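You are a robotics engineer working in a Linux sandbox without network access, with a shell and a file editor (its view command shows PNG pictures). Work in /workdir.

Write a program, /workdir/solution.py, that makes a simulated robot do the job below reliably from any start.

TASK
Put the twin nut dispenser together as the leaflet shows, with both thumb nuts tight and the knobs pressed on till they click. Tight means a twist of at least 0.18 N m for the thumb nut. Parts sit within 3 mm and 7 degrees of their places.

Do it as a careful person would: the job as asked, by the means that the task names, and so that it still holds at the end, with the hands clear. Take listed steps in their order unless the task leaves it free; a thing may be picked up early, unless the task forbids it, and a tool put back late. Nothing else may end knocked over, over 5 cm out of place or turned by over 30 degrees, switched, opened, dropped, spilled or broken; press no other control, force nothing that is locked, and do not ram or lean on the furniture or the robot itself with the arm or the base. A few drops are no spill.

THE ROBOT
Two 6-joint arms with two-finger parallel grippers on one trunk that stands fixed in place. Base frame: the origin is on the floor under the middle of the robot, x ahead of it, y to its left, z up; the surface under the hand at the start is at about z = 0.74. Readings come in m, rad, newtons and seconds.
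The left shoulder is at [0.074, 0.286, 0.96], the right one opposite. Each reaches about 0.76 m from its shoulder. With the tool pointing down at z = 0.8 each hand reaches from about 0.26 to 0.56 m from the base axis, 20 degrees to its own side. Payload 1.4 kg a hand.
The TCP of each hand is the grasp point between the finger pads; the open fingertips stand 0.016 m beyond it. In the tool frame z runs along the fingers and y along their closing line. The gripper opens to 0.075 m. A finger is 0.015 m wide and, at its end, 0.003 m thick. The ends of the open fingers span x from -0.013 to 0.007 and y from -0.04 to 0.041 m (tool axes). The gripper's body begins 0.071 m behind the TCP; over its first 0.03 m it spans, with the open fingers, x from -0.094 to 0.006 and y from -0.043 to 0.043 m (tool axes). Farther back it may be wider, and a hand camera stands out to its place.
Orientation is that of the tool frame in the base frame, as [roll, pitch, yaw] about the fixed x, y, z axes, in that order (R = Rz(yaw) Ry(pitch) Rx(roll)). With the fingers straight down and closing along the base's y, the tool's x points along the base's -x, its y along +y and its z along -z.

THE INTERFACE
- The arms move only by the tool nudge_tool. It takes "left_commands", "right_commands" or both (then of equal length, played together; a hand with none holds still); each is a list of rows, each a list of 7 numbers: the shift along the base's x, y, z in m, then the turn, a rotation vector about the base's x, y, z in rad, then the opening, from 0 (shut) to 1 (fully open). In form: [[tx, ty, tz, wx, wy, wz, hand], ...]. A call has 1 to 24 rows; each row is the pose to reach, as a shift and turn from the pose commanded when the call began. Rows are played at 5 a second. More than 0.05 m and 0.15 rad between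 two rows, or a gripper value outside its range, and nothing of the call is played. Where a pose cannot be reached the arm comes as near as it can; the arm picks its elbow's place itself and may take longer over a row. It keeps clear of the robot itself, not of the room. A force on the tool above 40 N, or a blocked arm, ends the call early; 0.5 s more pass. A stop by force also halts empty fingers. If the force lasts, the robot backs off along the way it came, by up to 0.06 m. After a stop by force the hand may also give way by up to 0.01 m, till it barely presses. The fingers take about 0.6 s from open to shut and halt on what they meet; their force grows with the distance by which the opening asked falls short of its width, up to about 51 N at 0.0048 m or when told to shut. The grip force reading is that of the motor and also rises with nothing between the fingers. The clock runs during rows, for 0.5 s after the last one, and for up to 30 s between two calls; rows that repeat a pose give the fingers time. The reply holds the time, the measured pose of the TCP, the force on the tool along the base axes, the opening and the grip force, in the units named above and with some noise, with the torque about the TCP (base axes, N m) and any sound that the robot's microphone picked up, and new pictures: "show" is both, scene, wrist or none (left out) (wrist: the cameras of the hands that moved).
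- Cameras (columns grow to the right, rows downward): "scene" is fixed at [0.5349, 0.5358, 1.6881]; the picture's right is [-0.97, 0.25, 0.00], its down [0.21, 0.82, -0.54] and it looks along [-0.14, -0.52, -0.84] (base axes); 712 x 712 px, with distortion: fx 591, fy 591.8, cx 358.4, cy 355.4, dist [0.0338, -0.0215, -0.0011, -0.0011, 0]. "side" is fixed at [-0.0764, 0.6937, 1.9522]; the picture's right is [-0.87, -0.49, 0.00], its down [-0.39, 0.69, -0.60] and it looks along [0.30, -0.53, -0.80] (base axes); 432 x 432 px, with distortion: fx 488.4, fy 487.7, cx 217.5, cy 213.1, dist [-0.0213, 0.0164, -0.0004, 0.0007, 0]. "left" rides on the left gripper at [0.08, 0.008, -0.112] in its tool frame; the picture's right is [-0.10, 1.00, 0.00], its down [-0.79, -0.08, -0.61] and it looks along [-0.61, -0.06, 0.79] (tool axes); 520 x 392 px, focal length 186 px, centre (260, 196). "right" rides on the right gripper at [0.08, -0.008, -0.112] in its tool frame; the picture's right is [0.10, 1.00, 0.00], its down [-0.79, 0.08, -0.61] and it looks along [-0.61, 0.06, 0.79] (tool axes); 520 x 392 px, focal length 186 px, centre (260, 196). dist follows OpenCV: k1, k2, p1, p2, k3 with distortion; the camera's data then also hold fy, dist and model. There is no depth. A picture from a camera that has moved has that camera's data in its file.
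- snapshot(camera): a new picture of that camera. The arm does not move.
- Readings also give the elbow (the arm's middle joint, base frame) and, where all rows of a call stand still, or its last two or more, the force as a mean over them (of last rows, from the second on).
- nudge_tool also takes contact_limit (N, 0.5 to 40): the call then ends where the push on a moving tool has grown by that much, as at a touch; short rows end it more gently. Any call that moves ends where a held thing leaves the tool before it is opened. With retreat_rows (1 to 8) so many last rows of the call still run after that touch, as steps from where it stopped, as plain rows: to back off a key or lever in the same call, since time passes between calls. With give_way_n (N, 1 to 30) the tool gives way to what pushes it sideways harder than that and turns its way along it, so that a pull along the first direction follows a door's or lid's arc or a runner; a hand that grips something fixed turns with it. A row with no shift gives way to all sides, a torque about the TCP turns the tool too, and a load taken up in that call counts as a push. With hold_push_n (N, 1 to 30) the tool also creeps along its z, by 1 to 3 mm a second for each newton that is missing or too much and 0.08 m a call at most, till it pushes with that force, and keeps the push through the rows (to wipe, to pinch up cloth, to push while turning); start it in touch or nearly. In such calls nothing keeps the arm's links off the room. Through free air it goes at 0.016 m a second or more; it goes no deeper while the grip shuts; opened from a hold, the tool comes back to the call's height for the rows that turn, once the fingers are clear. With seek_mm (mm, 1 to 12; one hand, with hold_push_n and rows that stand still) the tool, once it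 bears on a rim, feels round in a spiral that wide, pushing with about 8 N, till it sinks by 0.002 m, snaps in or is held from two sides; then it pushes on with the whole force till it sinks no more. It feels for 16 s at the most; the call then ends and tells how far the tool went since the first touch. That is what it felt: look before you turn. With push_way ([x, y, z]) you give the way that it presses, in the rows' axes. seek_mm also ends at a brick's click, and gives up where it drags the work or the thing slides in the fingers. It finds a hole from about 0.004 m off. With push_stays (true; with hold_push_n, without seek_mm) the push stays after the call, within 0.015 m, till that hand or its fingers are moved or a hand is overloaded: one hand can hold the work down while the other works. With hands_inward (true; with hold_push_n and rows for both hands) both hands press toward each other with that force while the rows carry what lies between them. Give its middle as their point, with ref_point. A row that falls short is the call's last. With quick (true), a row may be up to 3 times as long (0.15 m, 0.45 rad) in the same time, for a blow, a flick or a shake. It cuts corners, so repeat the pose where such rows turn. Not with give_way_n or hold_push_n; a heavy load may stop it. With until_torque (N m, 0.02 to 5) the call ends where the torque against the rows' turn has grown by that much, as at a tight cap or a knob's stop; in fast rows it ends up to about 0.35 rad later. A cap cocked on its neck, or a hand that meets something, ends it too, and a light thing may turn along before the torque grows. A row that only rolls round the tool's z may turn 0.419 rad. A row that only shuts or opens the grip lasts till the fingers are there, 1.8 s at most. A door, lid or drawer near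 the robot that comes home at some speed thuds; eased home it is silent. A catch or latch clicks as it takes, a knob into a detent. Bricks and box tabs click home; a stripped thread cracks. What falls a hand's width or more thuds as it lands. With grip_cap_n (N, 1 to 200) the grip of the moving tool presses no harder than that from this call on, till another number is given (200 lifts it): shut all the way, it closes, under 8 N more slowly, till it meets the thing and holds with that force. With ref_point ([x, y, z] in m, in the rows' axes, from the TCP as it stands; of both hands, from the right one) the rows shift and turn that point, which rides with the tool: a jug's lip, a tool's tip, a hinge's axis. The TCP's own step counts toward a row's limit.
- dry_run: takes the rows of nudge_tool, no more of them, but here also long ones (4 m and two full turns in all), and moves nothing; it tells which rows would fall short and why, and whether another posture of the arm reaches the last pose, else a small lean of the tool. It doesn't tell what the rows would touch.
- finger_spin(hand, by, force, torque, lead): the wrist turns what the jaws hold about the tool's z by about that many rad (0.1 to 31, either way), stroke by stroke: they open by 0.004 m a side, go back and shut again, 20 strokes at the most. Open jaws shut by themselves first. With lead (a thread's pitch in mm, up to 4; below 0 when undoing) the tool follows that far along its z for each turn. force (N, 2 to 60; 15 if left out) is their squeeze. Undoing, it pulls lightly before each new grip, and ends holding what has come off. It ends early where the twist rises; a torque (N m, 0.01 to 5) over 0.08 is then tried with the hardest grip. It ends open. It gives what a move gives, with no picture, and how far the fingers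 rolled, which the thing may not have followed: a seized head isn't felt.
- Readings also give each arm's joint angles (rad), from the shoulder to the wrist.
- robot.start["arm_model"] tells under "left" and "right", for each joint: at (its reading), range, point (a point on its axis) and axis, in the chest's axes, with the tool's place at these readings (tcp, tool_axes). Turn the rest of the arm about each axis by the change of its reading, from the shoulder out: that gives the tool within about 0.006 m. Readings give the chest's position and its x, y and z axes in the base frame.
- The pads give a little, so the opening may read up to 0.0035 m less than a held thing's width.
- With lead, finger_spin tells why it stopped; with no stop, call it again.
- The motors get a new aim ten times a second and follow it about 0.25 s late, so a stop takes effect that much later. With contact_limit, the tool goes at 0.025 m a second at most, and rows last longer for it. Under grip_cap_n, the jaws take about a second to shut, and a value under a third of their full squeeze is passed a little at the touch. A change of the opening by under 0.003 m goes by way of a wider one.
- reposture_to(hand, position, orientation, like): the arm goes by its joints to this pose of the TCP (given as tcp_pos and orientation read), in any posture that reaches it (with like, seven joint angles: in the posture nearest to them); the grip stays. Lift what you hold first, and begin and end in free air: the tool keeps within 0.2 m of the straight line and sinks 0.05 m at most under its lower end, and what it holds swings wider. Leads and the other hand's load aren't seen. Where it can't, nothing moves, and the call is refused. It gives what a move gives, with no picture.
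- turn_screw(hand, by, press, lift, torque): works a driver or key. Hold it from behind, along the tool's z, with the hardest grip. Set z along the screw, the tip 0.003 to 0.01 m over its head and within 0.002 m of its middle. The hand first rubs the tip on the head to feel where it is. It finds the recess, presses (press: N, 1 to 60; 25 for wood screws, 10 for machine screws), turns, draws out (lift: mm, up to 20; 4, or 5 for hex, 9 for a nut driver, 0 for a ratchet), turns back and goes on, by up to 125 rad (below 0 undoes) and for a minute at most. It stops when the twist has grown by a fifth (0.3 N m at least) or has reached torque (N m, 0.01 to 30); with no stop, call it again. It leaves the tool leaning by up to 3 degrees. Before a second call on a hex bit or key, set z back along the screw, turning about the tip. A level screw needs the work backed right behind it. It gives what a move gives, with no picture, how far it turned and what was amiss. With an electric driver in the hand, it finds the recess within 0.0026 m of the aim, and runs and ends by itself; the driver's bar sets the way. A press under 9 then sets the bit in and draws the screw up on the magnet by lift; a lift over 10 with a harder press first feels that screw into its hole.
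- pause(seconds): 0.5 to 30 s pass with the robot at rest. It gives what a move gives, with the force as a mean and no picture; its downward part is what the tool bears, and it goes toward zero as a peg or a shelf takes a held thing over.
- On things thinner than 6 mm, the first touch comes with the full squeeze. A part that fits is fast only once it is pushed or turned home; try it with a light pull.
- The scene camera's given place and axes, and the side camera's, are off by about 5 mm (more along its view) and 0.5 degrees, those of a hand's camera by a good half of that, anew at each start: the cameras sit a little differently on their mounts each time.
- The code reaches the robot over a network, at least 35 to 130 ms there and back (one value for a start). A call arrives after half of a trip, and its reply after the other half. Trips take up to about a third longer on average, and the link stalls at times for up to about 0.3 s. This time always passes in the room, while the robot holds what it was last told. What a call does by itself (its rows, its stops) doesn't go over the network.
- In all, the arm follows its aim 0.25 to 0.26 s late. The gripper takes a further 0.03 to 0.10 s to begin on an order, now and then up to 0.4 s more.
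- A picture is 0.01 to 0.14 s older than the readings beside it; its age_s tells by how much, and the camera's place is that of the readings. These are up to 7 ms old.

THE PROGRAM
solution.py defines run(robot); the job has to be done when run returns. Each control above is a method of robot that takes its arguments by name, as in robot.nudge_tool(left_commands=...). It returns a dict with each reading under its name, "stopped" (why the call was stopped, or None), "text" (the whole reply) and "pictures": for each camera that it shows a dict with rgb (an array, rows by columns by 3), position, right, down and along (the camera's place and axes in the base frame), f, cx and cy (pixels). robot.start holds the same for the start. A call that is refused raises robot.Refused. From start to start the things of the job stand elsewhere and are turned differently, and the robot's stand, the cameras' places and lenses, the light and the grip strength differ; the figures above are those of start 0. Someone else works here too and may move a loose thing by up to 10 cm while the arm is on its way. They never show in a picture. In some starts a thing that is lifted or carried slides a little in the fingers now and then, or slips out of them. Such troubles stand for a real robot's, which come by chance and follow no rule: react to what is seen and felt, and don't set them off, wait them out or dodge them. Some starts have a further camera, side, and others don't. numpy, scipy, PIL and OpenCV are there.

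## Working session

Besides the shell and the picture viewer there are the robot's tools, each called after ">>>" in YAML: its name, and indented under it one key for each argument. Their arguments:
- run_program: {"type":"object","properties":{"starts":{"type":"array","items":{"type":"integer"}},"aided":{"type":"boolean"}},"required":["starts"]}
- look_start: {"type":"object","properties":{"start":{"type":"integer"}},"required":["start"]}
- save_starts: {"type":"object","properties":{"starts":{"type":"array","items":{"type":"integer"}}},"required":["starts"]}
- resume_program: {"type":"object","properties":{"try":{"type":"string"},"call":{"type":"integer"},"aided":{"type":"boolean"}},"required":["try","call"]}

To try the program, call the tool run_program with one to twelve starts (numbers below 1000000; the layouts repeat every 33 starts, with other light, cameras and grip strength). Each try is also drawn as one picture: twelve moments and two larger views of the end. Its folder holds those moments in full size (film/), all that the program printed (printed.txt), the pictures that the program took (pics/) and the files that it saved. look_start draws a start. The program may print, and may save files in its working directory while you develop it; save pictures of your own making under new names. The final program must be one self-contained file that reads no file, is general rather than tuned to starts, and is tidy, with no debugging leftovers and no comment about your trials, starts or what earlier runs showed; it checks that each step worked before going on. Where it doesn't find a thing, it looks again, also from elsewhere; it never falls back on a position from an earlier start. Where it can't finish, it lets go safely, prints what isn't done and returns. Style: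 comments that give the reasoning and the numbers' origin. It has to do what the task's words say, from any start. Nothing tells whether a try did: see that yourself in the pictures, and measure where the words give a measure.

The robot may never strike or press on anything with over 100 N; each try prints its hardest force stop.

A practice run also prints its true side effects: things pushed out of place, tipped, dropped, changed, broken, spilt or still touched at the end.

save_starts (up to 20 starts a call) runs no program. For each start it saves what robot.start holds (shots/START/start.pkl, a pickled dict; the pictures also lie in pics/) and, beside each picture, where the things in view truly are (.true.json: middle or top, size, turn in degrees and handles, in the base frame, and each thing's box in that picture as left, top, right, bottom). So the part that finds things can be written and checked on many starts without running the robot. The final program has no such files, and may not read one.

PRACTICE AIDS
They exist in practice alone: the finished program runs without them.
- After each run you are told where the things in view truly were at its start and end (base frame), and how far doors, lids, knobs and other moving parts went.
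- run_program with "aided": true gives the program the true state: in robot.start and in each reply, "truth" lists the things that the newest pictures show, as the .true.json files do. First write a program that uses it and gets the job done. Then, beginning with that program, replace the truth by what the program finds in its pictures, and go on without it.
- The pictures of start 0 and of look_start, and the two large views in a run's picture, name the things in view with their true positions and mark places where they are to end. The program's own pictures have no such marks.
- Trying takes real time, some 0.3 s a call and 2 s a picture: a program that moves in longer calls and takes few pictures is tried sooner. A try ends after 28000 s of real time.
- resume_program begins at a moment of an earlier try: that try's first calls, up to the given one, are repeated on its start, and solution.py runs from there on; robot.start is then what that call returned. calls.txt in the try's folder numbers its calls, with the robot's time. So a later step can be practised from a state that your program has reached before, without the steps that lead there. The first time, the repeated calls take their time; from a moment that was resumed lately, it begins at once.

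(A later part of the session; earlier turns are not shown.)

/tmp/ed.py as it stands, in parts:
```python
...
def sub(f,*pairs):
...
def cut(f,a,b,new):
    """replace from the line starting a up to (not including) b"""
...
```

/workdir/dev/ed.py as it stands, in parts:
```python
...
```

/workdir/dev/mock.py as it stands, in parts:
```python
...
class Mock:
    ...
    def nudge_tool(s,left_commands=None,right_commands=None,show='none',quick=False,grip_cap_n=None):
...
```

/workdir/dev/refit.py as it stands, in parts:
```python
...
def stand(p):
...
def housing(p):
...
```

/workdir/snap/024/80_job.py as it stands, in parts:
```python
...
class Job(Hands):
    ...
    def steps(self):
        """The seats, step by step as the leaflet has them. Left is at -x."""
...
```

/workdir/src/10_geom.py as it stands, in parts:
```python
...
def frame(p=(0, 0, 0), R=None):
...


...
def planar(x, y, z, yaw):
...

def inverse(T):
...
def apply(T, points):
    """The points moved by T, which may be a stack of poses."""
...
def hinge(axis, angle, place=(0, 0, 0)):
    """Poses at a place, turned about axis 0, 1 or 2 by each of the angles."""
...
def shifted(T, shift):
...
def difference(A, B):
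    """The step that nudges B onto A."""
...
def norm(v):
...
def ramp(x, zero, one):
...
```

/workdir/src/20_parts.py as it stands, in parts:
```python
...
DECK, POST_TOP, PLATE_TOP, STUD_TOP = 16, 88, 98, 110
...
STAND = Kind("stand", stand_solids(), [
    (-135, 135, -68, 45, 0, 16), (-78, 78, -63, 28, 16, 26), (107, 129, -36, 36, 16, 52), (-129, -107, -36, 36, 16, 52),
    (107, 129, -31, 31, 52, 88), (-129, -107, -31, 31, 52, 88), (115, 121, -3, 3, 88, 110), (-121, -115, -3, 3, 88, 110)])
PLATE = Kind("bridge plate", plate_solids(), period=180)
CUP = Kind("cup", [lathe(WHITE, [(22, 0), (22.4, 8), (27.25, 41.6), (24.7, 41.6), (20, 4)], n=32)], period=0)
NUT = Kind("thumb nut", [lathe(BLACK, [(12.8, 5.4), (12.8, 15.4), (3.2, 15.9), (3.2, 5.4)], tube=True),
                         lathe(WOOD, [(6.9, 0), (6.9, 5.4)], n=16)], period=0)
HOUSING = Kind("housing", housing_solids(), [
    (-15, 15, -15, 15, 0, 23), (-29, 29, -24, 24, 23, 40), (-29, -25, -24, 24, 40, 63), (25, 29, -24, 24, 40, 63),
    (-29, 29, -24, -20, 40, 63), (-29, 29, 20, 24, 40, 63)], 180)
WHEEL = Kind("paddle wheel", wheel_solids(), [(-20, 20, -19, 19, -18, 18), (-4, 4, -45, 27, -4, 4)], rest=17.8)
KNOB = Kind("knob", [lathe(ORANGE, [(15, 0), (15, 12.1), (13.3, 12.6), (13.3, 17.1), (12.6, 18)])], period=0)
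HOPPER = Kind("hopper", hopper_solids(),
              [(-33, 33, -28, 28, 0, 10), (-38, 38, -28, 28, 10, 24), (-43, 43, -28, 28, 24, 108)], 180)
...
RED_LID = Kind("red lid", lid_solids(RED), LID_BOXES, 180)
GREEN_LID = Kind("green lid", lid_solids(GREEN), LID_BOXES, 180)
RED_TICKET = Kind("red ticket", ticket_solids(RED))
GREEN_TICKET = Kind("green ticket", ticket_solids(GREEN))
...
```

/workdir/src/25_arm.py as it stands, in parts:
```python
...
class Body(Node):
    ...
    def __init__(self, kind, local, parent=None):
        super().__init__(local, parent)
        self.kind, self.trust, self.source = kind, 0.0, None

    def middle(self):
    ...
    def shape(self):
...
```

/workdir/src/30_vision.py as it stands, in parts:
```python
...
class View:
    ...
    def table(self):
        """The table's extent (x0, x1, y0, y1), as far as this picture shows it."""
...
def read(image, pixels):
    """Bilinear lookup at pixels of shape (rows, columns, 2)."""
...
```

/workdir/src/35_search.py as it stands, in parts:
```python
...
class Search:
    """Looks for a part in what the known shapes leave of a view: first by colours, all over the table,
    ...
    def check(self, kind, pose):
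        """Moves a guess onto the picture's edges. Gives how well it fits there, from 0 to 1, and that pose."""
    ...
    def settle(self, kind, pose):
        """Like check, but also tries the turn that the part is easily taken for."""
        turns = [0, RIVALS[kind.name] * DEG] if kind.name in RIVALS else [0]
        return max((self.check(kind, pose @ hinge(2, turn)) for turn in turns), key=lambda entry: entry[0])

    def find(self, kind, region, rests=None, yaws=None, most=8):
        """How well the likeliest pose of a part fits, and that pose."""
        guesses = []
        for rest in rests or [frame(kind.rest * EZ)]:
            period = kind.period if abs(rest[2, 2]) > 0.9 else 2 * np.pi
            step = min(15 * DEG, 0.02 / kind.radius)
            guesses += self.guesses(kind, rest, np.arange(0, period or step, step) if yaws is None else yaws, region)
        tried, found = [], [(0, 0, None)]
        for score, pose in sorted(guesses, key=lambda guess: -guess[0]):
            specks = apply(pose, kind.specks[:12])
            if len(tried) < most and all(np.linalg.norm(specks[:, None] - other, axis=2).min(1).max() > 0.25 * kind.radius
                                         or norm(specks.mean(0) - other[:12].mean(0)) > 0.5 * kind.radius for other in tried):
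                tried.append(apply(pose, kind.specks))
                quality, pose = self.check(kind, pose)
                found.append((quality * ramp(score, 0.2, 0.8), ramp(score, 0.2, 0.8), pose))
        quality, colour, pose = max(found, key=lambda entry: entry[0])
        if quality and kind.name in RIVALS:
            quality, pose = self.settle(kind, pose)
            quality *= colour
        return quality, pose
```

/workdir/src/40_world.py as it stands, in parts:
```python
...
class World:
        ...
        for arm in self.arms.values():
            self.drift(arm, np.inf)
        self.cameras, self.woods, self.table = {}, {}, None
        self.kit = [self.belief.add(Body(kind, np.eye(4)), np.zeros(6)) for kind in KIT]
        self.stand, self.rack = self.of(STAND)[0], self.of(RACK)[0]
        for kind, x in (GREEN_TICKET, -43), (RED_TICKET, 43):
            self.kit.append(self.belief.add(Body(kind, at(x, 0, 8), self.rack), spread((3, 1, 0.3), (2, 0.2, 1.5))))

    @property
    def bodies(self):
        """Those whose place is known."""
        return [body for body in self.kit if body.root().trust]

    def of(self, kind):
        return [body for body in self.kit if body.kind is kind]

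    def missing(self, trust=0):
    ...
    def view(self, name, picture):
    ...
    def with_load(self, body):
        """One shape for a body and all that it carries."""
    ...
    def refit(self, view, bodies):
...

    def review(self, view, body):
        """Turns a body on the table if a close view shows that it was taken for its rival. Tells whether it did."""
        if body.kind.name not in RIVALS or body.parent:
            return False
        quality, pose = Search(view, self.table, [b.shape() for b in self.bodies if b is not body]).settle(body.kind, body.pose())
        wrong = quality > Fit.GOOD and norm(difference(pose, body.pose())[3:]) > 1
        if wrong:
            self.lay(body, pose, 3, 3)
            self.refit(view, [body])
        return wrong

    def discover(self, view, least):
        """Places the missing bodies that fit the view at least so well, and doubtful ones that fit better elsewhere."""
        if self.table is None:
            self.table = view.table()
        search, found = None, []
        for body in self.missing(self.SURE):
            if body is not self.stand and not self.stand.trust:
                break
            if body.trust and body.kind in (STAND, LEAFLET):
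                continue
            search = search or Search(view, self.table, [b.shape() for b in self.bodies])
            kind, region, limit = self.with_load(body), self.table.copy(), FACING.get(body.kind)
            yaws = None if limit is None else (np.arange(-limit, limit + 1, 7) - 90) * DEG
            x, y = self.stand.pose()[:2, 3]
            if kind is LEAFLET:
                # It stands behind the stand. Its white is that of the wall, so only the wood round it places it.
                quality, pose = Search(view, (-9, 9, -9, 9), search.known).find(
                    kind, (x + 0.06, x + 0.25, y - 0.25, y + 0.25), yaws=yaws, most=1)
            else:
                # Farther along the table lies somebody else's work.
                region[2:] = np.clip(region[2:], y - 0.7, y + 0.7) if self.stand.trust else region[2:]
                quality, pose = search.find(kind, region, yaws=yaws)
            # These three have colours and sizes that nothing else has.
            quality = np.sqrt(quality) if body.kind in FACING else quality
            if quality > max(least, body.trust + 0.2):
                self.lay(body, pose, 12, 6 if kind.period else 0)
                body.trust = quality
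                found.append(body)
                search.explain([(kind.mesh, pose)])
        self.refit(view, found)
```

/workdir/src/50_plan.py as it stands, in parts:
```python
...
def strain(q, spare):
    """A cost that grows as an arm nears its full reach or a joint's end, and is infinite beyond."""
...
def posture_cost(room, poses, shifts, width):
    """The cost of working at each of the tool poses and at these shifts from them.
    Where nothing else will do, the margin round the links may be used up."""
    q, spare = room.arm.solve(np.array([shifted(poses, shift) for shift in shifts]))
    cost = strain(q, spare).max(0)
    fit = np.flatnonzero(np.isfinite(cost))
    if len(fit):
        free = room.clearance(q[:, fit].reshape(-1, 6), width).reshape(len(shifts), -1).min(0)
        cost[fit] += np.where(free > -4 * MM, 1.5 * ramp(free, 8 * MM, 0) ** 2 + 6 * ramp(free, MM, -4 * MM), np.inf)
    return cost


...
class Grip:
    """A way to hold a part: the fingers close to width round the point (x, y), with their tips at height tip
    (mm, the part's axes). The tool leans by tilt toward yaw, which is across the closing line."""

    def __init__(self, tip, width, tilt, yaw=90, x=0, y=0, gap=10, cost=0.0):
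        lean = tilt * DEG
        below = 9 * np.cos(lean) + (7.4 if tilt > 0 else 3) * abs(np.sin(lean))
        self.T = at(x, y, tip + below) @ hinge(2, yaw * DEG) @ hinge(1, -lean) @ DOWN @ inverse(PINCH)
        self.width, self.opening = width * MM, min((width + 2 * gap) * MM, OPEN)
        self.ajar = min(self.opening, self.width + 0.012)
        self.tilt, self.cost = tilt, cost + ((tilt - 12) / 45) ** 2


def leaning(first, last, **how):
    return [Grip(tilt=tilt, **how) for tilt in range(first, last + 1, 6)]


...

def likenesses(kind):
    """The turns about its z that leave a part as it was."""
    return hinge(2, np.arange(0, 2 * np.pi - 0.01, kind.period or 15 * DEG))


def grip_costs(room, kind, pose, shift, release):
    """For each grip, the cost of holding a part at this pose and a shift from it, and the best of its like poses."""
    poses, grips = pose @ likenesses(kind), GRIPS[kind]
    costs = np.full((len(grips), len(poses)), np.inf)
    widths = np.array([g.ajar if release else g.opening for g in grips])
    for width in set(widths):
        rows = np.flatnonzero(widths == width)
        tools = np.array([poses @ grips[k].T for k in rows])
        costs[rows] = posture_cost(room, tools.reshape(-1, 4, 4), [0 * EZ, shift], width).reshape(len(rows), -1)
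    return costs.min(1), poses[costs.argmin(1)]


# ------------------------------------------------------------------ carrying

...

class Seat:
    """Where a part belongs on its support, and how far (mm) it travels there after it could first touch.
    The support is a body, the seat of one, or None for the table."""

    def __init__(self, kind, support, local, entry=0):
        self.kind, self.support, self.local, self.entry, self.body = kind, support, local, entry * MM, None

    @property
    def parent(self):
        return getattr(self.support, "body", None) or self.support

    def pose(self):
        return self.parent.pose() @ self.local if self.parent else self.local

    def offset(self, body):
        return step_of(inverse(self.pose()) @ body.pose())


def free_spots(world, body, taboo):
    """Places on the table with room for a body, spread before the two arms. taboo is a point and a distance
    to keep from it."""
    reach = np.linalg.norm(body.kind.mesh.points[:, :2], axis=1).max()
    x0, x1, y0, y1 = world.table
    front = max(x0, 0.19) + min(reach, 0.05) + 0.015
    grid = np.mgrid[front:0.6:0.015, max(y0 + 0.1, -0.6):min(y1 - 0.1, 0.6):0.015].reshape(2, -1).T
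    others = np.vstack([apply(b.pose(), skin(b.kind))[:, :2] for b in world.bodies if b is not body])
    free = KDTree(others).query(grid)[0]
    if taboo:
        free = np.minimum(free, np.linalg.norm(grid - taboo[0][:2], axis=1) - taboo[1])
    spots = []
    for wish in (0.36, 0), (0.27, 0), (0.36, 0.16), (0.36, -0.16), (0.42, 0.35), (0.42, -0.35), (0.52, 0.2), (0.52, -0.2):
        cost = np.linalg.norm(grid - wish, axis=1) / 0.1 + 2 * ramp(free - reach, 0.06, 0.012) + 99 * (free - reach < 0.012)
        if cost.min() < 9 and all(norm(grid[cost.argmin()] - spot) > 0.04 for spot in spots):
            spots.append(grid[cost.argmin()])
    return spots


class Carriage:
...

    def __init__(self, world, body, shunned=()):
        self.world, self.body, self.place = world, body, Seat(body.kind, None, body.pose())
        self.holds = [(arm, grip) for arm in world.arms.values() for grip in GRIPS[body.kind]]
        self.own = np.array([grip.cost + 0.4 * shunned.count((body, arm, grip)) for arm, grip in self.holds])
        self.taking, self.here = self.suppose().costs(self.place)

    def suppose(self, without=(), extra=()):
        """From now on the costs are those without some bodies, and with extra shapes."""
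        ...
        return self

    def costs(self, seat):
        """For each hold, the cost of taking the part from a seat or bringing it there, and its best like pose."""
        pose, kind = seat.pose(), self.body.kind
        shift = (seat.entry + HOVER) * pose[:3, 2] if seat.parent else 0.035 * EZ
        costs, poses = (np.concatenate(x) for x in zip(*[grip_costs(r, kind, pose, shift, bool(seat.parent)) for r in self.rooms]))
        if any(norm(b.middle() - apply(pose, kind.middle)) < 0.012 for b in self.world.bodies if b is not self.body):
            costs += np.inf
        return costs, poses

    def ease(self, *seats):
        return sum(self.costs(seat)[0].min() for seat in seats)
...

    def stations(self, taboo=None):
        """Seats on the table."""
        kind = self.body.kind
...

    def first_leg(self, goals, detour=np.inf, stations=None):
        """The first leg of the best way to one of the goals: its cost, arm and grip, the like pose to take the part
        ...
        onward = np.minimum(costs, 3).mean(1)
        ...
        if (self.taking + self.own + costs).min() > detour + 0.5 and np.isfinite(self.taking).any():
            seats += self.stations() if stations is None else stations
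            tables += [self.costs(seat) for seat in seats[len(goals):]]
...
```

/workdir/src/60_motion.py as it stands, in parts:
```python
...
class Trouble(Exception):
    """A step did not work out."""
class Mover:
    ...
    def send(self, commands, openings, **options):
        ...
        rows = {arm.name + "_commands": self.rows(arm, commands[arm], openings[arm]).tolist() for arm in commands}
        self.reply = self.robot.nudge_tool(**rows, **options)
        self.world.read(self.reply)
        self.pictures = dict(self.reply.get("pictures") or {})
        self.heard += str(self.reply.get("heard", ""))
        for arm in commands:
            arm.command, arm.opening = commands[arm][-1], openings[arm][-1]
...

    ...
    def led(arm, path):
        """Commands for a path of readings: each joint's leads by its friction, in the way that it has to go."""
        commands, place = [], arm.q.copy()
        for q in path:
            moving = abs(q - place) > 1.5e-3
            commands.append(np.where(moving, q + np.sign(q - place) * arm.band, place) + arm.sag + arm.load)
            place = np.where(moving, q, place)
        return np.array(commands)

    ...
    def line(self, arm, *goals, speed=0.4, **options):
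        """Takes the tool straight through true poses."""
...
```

View /workdir/v/a.png

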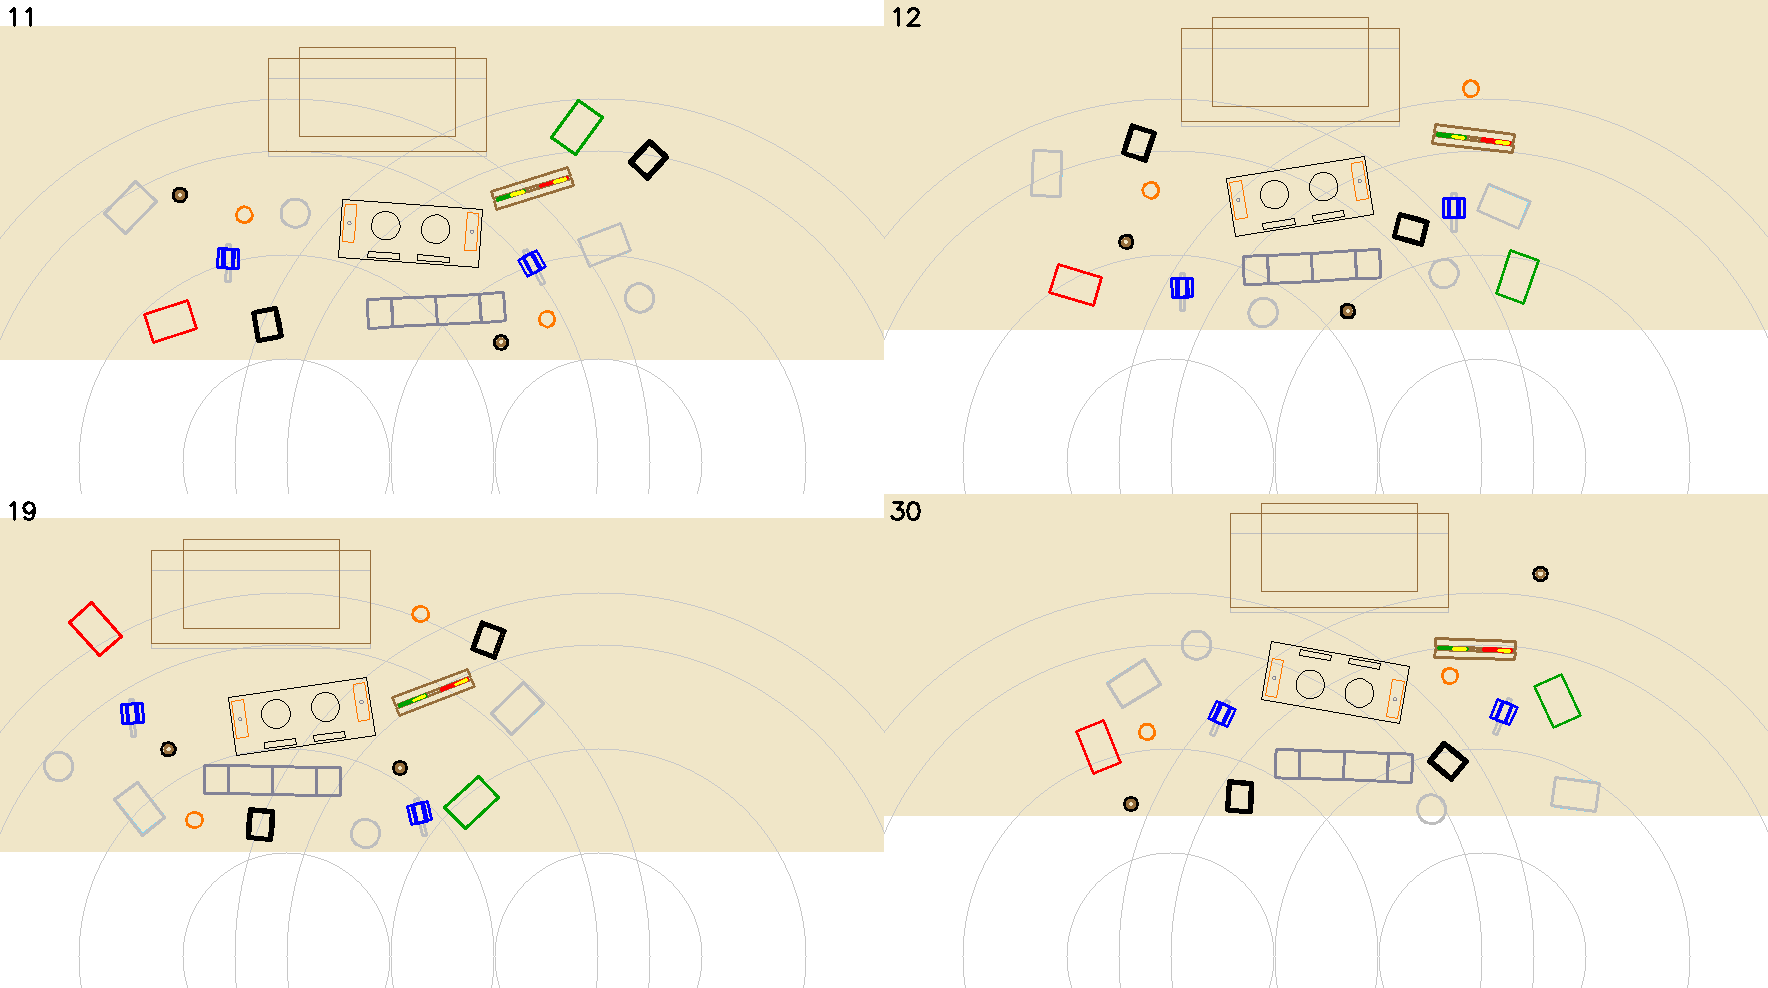

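```bash
cd /workdir/dev; python3 - <<'E'
from ed import *
# ---------------- parts: how they lie after a fall
s=open('/workdir/src/20_parts.py').read()
s+='''TICKETS, LIDS = (RED_TICKET, GREEN_TICKET), (RED_LID, GREEN_LID)


def lying(kind, tip, spin=0):
    """A part on the table with its middle over the origin, spun about its z and then tipped about x (degrees)."""
    T = hinge(0, tip * DEG) @ hinge(2, spin * DEG)
    return shifted(T, -apply(T, kind.middle) * (1, 1, 0) - apply(T, kind.mesh.points)[:, 2].min() * EZ)


# The other ways in which parts come to rest after a fall. The cup's and the nut's angles are those of their flanks.
TOPPLED = {kind: [lying(kind, *turn) for turn in turns] for kind, turns in {
    CUP: [(83,), (180,)], NUT: [(42.5,), (90,), (180,)], KNOB: [(90,), (180,)], HOUSING: [(90,), (90, 90), (180,)],
    HOPPER: [(90,), (90, 90)], RED_TICKET: [(90,), (-90,)], GREEN_TICKET: [(90,), (-90,)]}.items()}


def rests(kind, fallen):
    """The ways in which a part may lie on the table. A ticket cannot stand there."""
    return [frame(kind.rest * EZ)] * (kind not in TICKETS) + TOPPLED.get(kind, []) * fallen
'''
open('/workdir/src/20_parts.py','w').write(s)
sub('25',"        self.kind, self.trust, self.source = kind, 0.0, None\n","        self.kind, self.trust, self.fallen = kind, 0.0, False\n        # The seat that it was last taken from, and the places where it was sought in vain.\n        self.source, self.refuted = None, []\n")

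# ---------------- search
cut('35','    def find(self, kind, region','',
'''    def find(self, kind, region, ways, yaws=None, most=8, refuted=()):
        """How well the likeliest pose of a part that lies in one of these ways fits, and that pose.
        A place counts for less each time that it has been refuted."""
        found = [(0, 0, None)]
        for rest in ways:
            period = kind.period if abs(rest[2, 2]) > 0.9 else 2 * np.pi
            step = min(15 * DEG, 0.02 / kind.radius)
            guesses, tried = self.guesses(kind, rest, np.arange(0, period or step, step) if yaws is None else yaws, region), []
            for score, pose in sorted(guesses, key=lambda guess: -guess[0]):
                specks = apply(pose, kind.specks[:12])
                if len(tried) < most and all(np.linalg.norm(specks[:, None] - other, axis=2).min(1).max() > 0.25 * kind.radius
                                             or norm(specks.mean(0) - other[:12].mean(0)) > 0.5 * kind.radius for other in tried):
                    tried.append(apply(pose, kind.specks))
                    quality, pose = self.check(kind, pose)
                    weight = ramp(score, 0.2, 0.8) * 0.7 ** sum(norm(apply(pose, kind.middle) - p) < 0.015 for p in refuted)
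                    found.append((quality * weight, weight, pose))
        quality, weight, pose = max(found, key=lambda entry: entry[0])
        if quality and kind.name in RIVALS:
            quality, pose = self.settle(kind, pose)
            quality *= weight
        return quality, pose
''')
sub('35',"        turns = [0, RIVALS[kind.name] * DEG] if kind.name in RIVALS else [0]\n","        turns = [0, RIVALS[kind.name] * DEG] if kind.name in RIVALS and abs(pose[2, 2]) > 0.9 else [0]\n")

# ---------------- world
cut('40','    def review(self','    def discover','''    def review(self, view, body):
        """Corrects a bare body on the table if a close view shows that it lies otherwise. Tells whether it did."""
        if body.parent or self.with_load(body) is not body.kind or not (body.fallen or body.kind.name in RIVALS):
            return False
        search = Search(view, self.table, [b.shape() for b in self.bodies if b is not body])
        if body.fallen:
            region = np.repeat(body.middle()[:2], 2) + np.tile((-0.03, 0.03), 2)
            quality, pose = search.find(body.kind, region, rests(body.kind, True), most=5)
            wrong = quality > max(Fit.GOOD, search.check(body.kind, body.pose())[0] + 0.06)
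        else:
            quality, pose = search.settle(body.kind, body.pose())
            wrong = quality > Fit.GOOD and norm(difference(pose, body.pose())[3:]) > 1
        if wrong:
            self.lay(body, pose, 3, 3)
            self.refit(view, [body])
        return wrong

''')
sub('40',"""            x, y = self.stand.pose()[:2, 3]
""","""            (x, y), ways = self.stand.pose()[:2, 3], rests(body.kind, body.fallen)
""","y - 0.25, y + 0.25), yaws=yaws, most=1)","y - 0.25, y + 0.25), ways, yaws, most=1)",
"search.find(kind, region, yaws=yaws)","search.find(kind, region, ways, yaws, refuted=body.refuted)",
"self.lay(body, pose, 12, 6 if kind.period else 0)","self.lay(body, pose, 12, 6 if kind.period or body.fallen else 0)")

# ---------------- plan
sub('50',"""    cost = strain(q, spare).max(0)
    fit =""","""    # A camera that is over the robot's deck does not see the table just beyond it.
    cost = strain(q, spare).max(0) + 2 * (apply(poses, (0.08, 0, -0.112))[:, 0] < TRUNK[0, 1] * MM)
    fit =""",
"""(mm, the part's axes). The tool leans by tilt toward yaw, which is across the closing line.\"\"\"

    def __init__(self, tip, width, tilt, yaw=90, x=0, y=0, gap=10, cost=0.0):""",
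"""(mm; the part lies as rest says). The fingers point by tilt toward yaw, which is across the closing line.
    clumsy is what it costs to put the part into its seat with this grip.\"\"\"

    def __init__(self, tip, width, tilt, yaw=90, x=0, y=0, gap=10, clumsy=0.0, rest=np.eye(4)):""",
"self.T = at(x, y, tip + below)","self.T = inverse(rest) @ at(x, y, tip + below)",
"self.tilt, self.cost = tilt, cost + ((tilt - 12) / 45) ** 2","self.tilt, self.cost, self.clumsy = tilt, ((tilt - 12) / 45) ** 2, clumsy")
cut('50','def leaning(','def likenesses','''def leaning(first, last, step=6, **how):
    return [Grip(tilt=tilt, **how) for tilt in range(first, last + 1, step)]


LID_GRIPS = leaning(-6, 66, tip=13.5, width=35.2) + leaning(-6, 66, tip=13.5, width=13, yaw=0)
TICKET_GRIPS = (leaning(-30, 66, tip=24, width=54)
                + [g for yaw in (0, 180) for g in leaning(0, 66, tip=28, width=3.4, yaw=yaw, clumsy=0.5)])
GRIPS = {
    # The stand is held by the plate, once that is screwed on.
    STAND: [g for yaw in (0, 180) for g in leaning(-12, 30, tip=POST_TOP - 4, width=54, yaw=yaw)]
    + [g for yaw in (90, -90) for g in leaning(-12, 30, tip=POST_TOP, width=62.4, yaw=yaw)],
    CUP: leaning(-6, 60, tip=27, width=54),
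    # With a finger in each square hole, the plate hangs in balance and the camera sees both studs.
    PLATE: leaning(-6, 54, tip=2, width=62.4),
    NUT: leaning(0, 54, tip=3.5, width=24.6),
    HOUSING: leaning(-6, 66, tip=44, width=58)
    + [g for x in (-16, 16) for g in leaning(-6, 66, tip=44, width=48, yaw=0, x=x, clumsy=1)],
    # By the two upper vanes: the lower ones leave the fingers no room in the housing.
    WHEEL: leaning(-6, 54, tip=7, width=21.7, gap=8) + leaning(-6, 54, tip=7, width=21.7, gap=8, yaw=-90),
    # Unless the tool leans well over, the knob hides from the camera the shaft that it has to go on.
    KNOB: leaning(-30, 12, tip=3.5, width=28.5, clumsy=5) + leaning(18, 18, tip=3.5, width=28.5, clumsy=0.8)
    + leaning(24, 54, tip=3.5, width=28.5),
    # From a tool that leans far over, the camera no longer has the hopper's foot in view.
    HOPPER: leaning(-6, 48, tip=88, width=55.3, yaw=0) + leaning(54, 54, tip=88, width=55.3, yaw=0, clumsy=2)
    + leaning(60, 78, tip=88, width=55.3, yaw=0, clumsy=8)
    + [g for x in (-41.5, 41.5) for first, last, clumsy in ((-6, 48, 0.5), (54, 66, 8))
       for g in leaning(first, last, tip=88, width=2.5, x=x, gap=12, clumsy=clumsy)],
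    RED_LID: LID_GRIPS, GREEN_LID: LID_GRIPS, RED_TICKET: TICKET_GRIPS, GREEN_TICKET: TICKET_GRIPS}
# Held by its near end, a hopper reaches farthest.
RAKE_GRIPS = leaning(30, 72, tip=88, width=55.3, yaw=0, x=-26)
# Grips (tip, width, y) for each way of lying toppled, from either side. A hopper on its broad side is taken by a wall.
RESCUES = {kind: [g for rest, (tip, width, y) in zip(TOPPLED[kind], places) for yaw in (90, -90) if width
                  for g in leaning(-54, 54, 12, tip=tip, width=width, y=y, yaw=yaw, rest=rest, clumsy=12)]
           for kind, places in {CUP: [(15, 53, -12), (24, 47.5, 0)], NUT: [(3.5, 24.6, -1.7), (3.5, 24.6, -2.5), (1.5, 24.6, 0)],
                                KNOB: [(5, 28.5, 3), (5, 28.5, 0)], HOUSING: [(14, 58, -13), (19, 48, -5), (22, 58, 0)],
                                HOPPER: [(0, 0, 0), (55, 55.3, -25)], RED_TICKET: [(-0.5, 54, -9), (-0.5, 54, 9)],
                                GREEN_TICKET: [(-0.5, 54, -9), (-0.5, 54, 9)]}.items()}


''')
cut('50','def grip_costs','# ------------------------------------------------------------------ carrying','''def grip_costs(room, grips, poses, shifts, release):
    """For each grip, the cost of holding a part at the best of these like poses and at shifts from it, and that pose."""
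    costs = np.full((len(grips), len(poses)), np.inf)
    widths = np.array([g.ajar if release else g.opening for g in grips])
    for width in set(widths):
        rows = np.flatnonzero(widths == width)
        tools = np.array([poses @ grips[k].T for k in rows])
        costs[rows] = posture_cost(room, tools.reshape(-1, 4, 4), [0 * EZ, *shifts], width).reshape(len(rows), -1)
    return costs.min(1), poses[costs.argmin(1)]


''')
cut('50','class Seat:','    @property','''class Seat:
    """Where a part belongs on its support, and how far (mm) it travels there after it could first touch.
    The support is a body, the seat of one, or None for the table, over which the part may have to be drawn by drag."""

    def __init__(self, kind, support, local, entry=0, drag=None):
        self.kind, self.support, self.local, self.entry, self.drag, self.body = kind, support, local, entry * MM, drag, None

''')
sub('50',"""    def offset(self, body):
""","""    def shifts(self):
        \"\"\"Where else the hand has to be able to take the part.\"\"\"
        if self.parent:
            return [(self.entry + HOVER) * self.pose()[:3, 2]]
        return [0.035 * EZ] + ([] if self.drag is None else [self.drag / 2, self.drag])

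    def offset(self, body):
""","    reach = np.linalg.norm(body.kind.mesh.points[:, :2], axis=1).max()\n","    reach = body.kind.radius if body.fallen else np.linalg.norm(body.kind.mesh.points[:, :2], axis=1).max()\n")
cut('50','    def __init__(self, world, body, shunned','    def suppose','''    def __init__(self, world, body, shunned=(), grips=None):
        self.world, self.body, self.place = world, body, Seat(body.kind, None, body.pose())
        self.grips = grips or GRIPS[body.kind] + RESCUES.get(body.kind, []) * body.fallen
        self.holds = [(arm, grip) for arm in world.arms.values() for grip in self.grips]
        self.own = np.array([grip.cost + 0.4 * shunned.count((body, arm, grip)) for arm, grip in self.holds])
        self.taking, self.here = self.suppose().costs(self.place)

''')
cut('50','        pose, kind = seat.pose(), self.body.kind','        if any(norm','''        pose, kind = seat.pose(), self.body.kind
        tables = [grip_costs(room, self.grips, pose @ likenesses(kind), seat.shifts(), bool(seat.parent)) for room in self.rooms]
        costs, poses = (np.concatenate(column) for column in zip(*tables))
        if seat.parent:
            costs += [grip.clumsy for _, grip in self.holds]
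        elif pose[2, 2] < 0.9 and seat is not self.place:
            costs += 1
''')
cut('50','    def stations(self','    def first_leg','''    def stations(self, taboo=None, toppled=False):
        """Seats on the table; a part that has fallen may have to be turned over in steps."""
        kind, spots, seats = self.body.kind, free_spots(self.world, self.body, taboo), []
        for rest in rests(kind, toppled):
            period = kind.period if abs(rest[2, 2]) > 0.9 else 2 * np.pi
            seats += [Seat(kind, None, planar(x, y, TABLE, yaw) @ rest) for x, y in spots[:8 if rest[2, 2] > 0.9 else 3]
                      for yaw in np.arange(0, period - 0.01 if period else 0.1, 30 * DEG)]
        return seats

''')
sub('50',"def first_leg(self, goals, detour=np.inf, stations=None):","def first_leg(self, goals, detour=np.inf, pockets=()):",
"seats += self.stations() if stations is None else stations","seats += [*pockets, *self.stations(toppled=self.body.pose()[2, 2] < 0.9)]")

# ---------------- motion
sub('60',"""        self.reply = self.robot.nudge_tool(**rows, **options)
""","""        try:
            self.reply = self.robot.nudge_tool(**rows, **options)
        except self.robot.Refused as refusal:
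            raise Trouble("a move was refused (%s)" % refusal)
""","""        commands, place = [], arm.q.copy()
        for q in path:
            moving = abs(q - place) > 1.5e-3
            commands.append(np.where(moving, q + np.sign(q - place) * arm.band, place) + arm.sag + arm.load)
            place = np.where(moving, q, place)
""","""        commands, place, ways = [], arm.q.copy(), np.zeros(6)
        for q in path:
            moving = abs(q - place) > 1.5e-3
            ways, place = np.where(moving, np.sign(q - place), ways), np.where(moving, q, place)
            commands.append(place + ways * arm.band + arm.sag + arm.load)
""")
E
```

```text
(no output)
```

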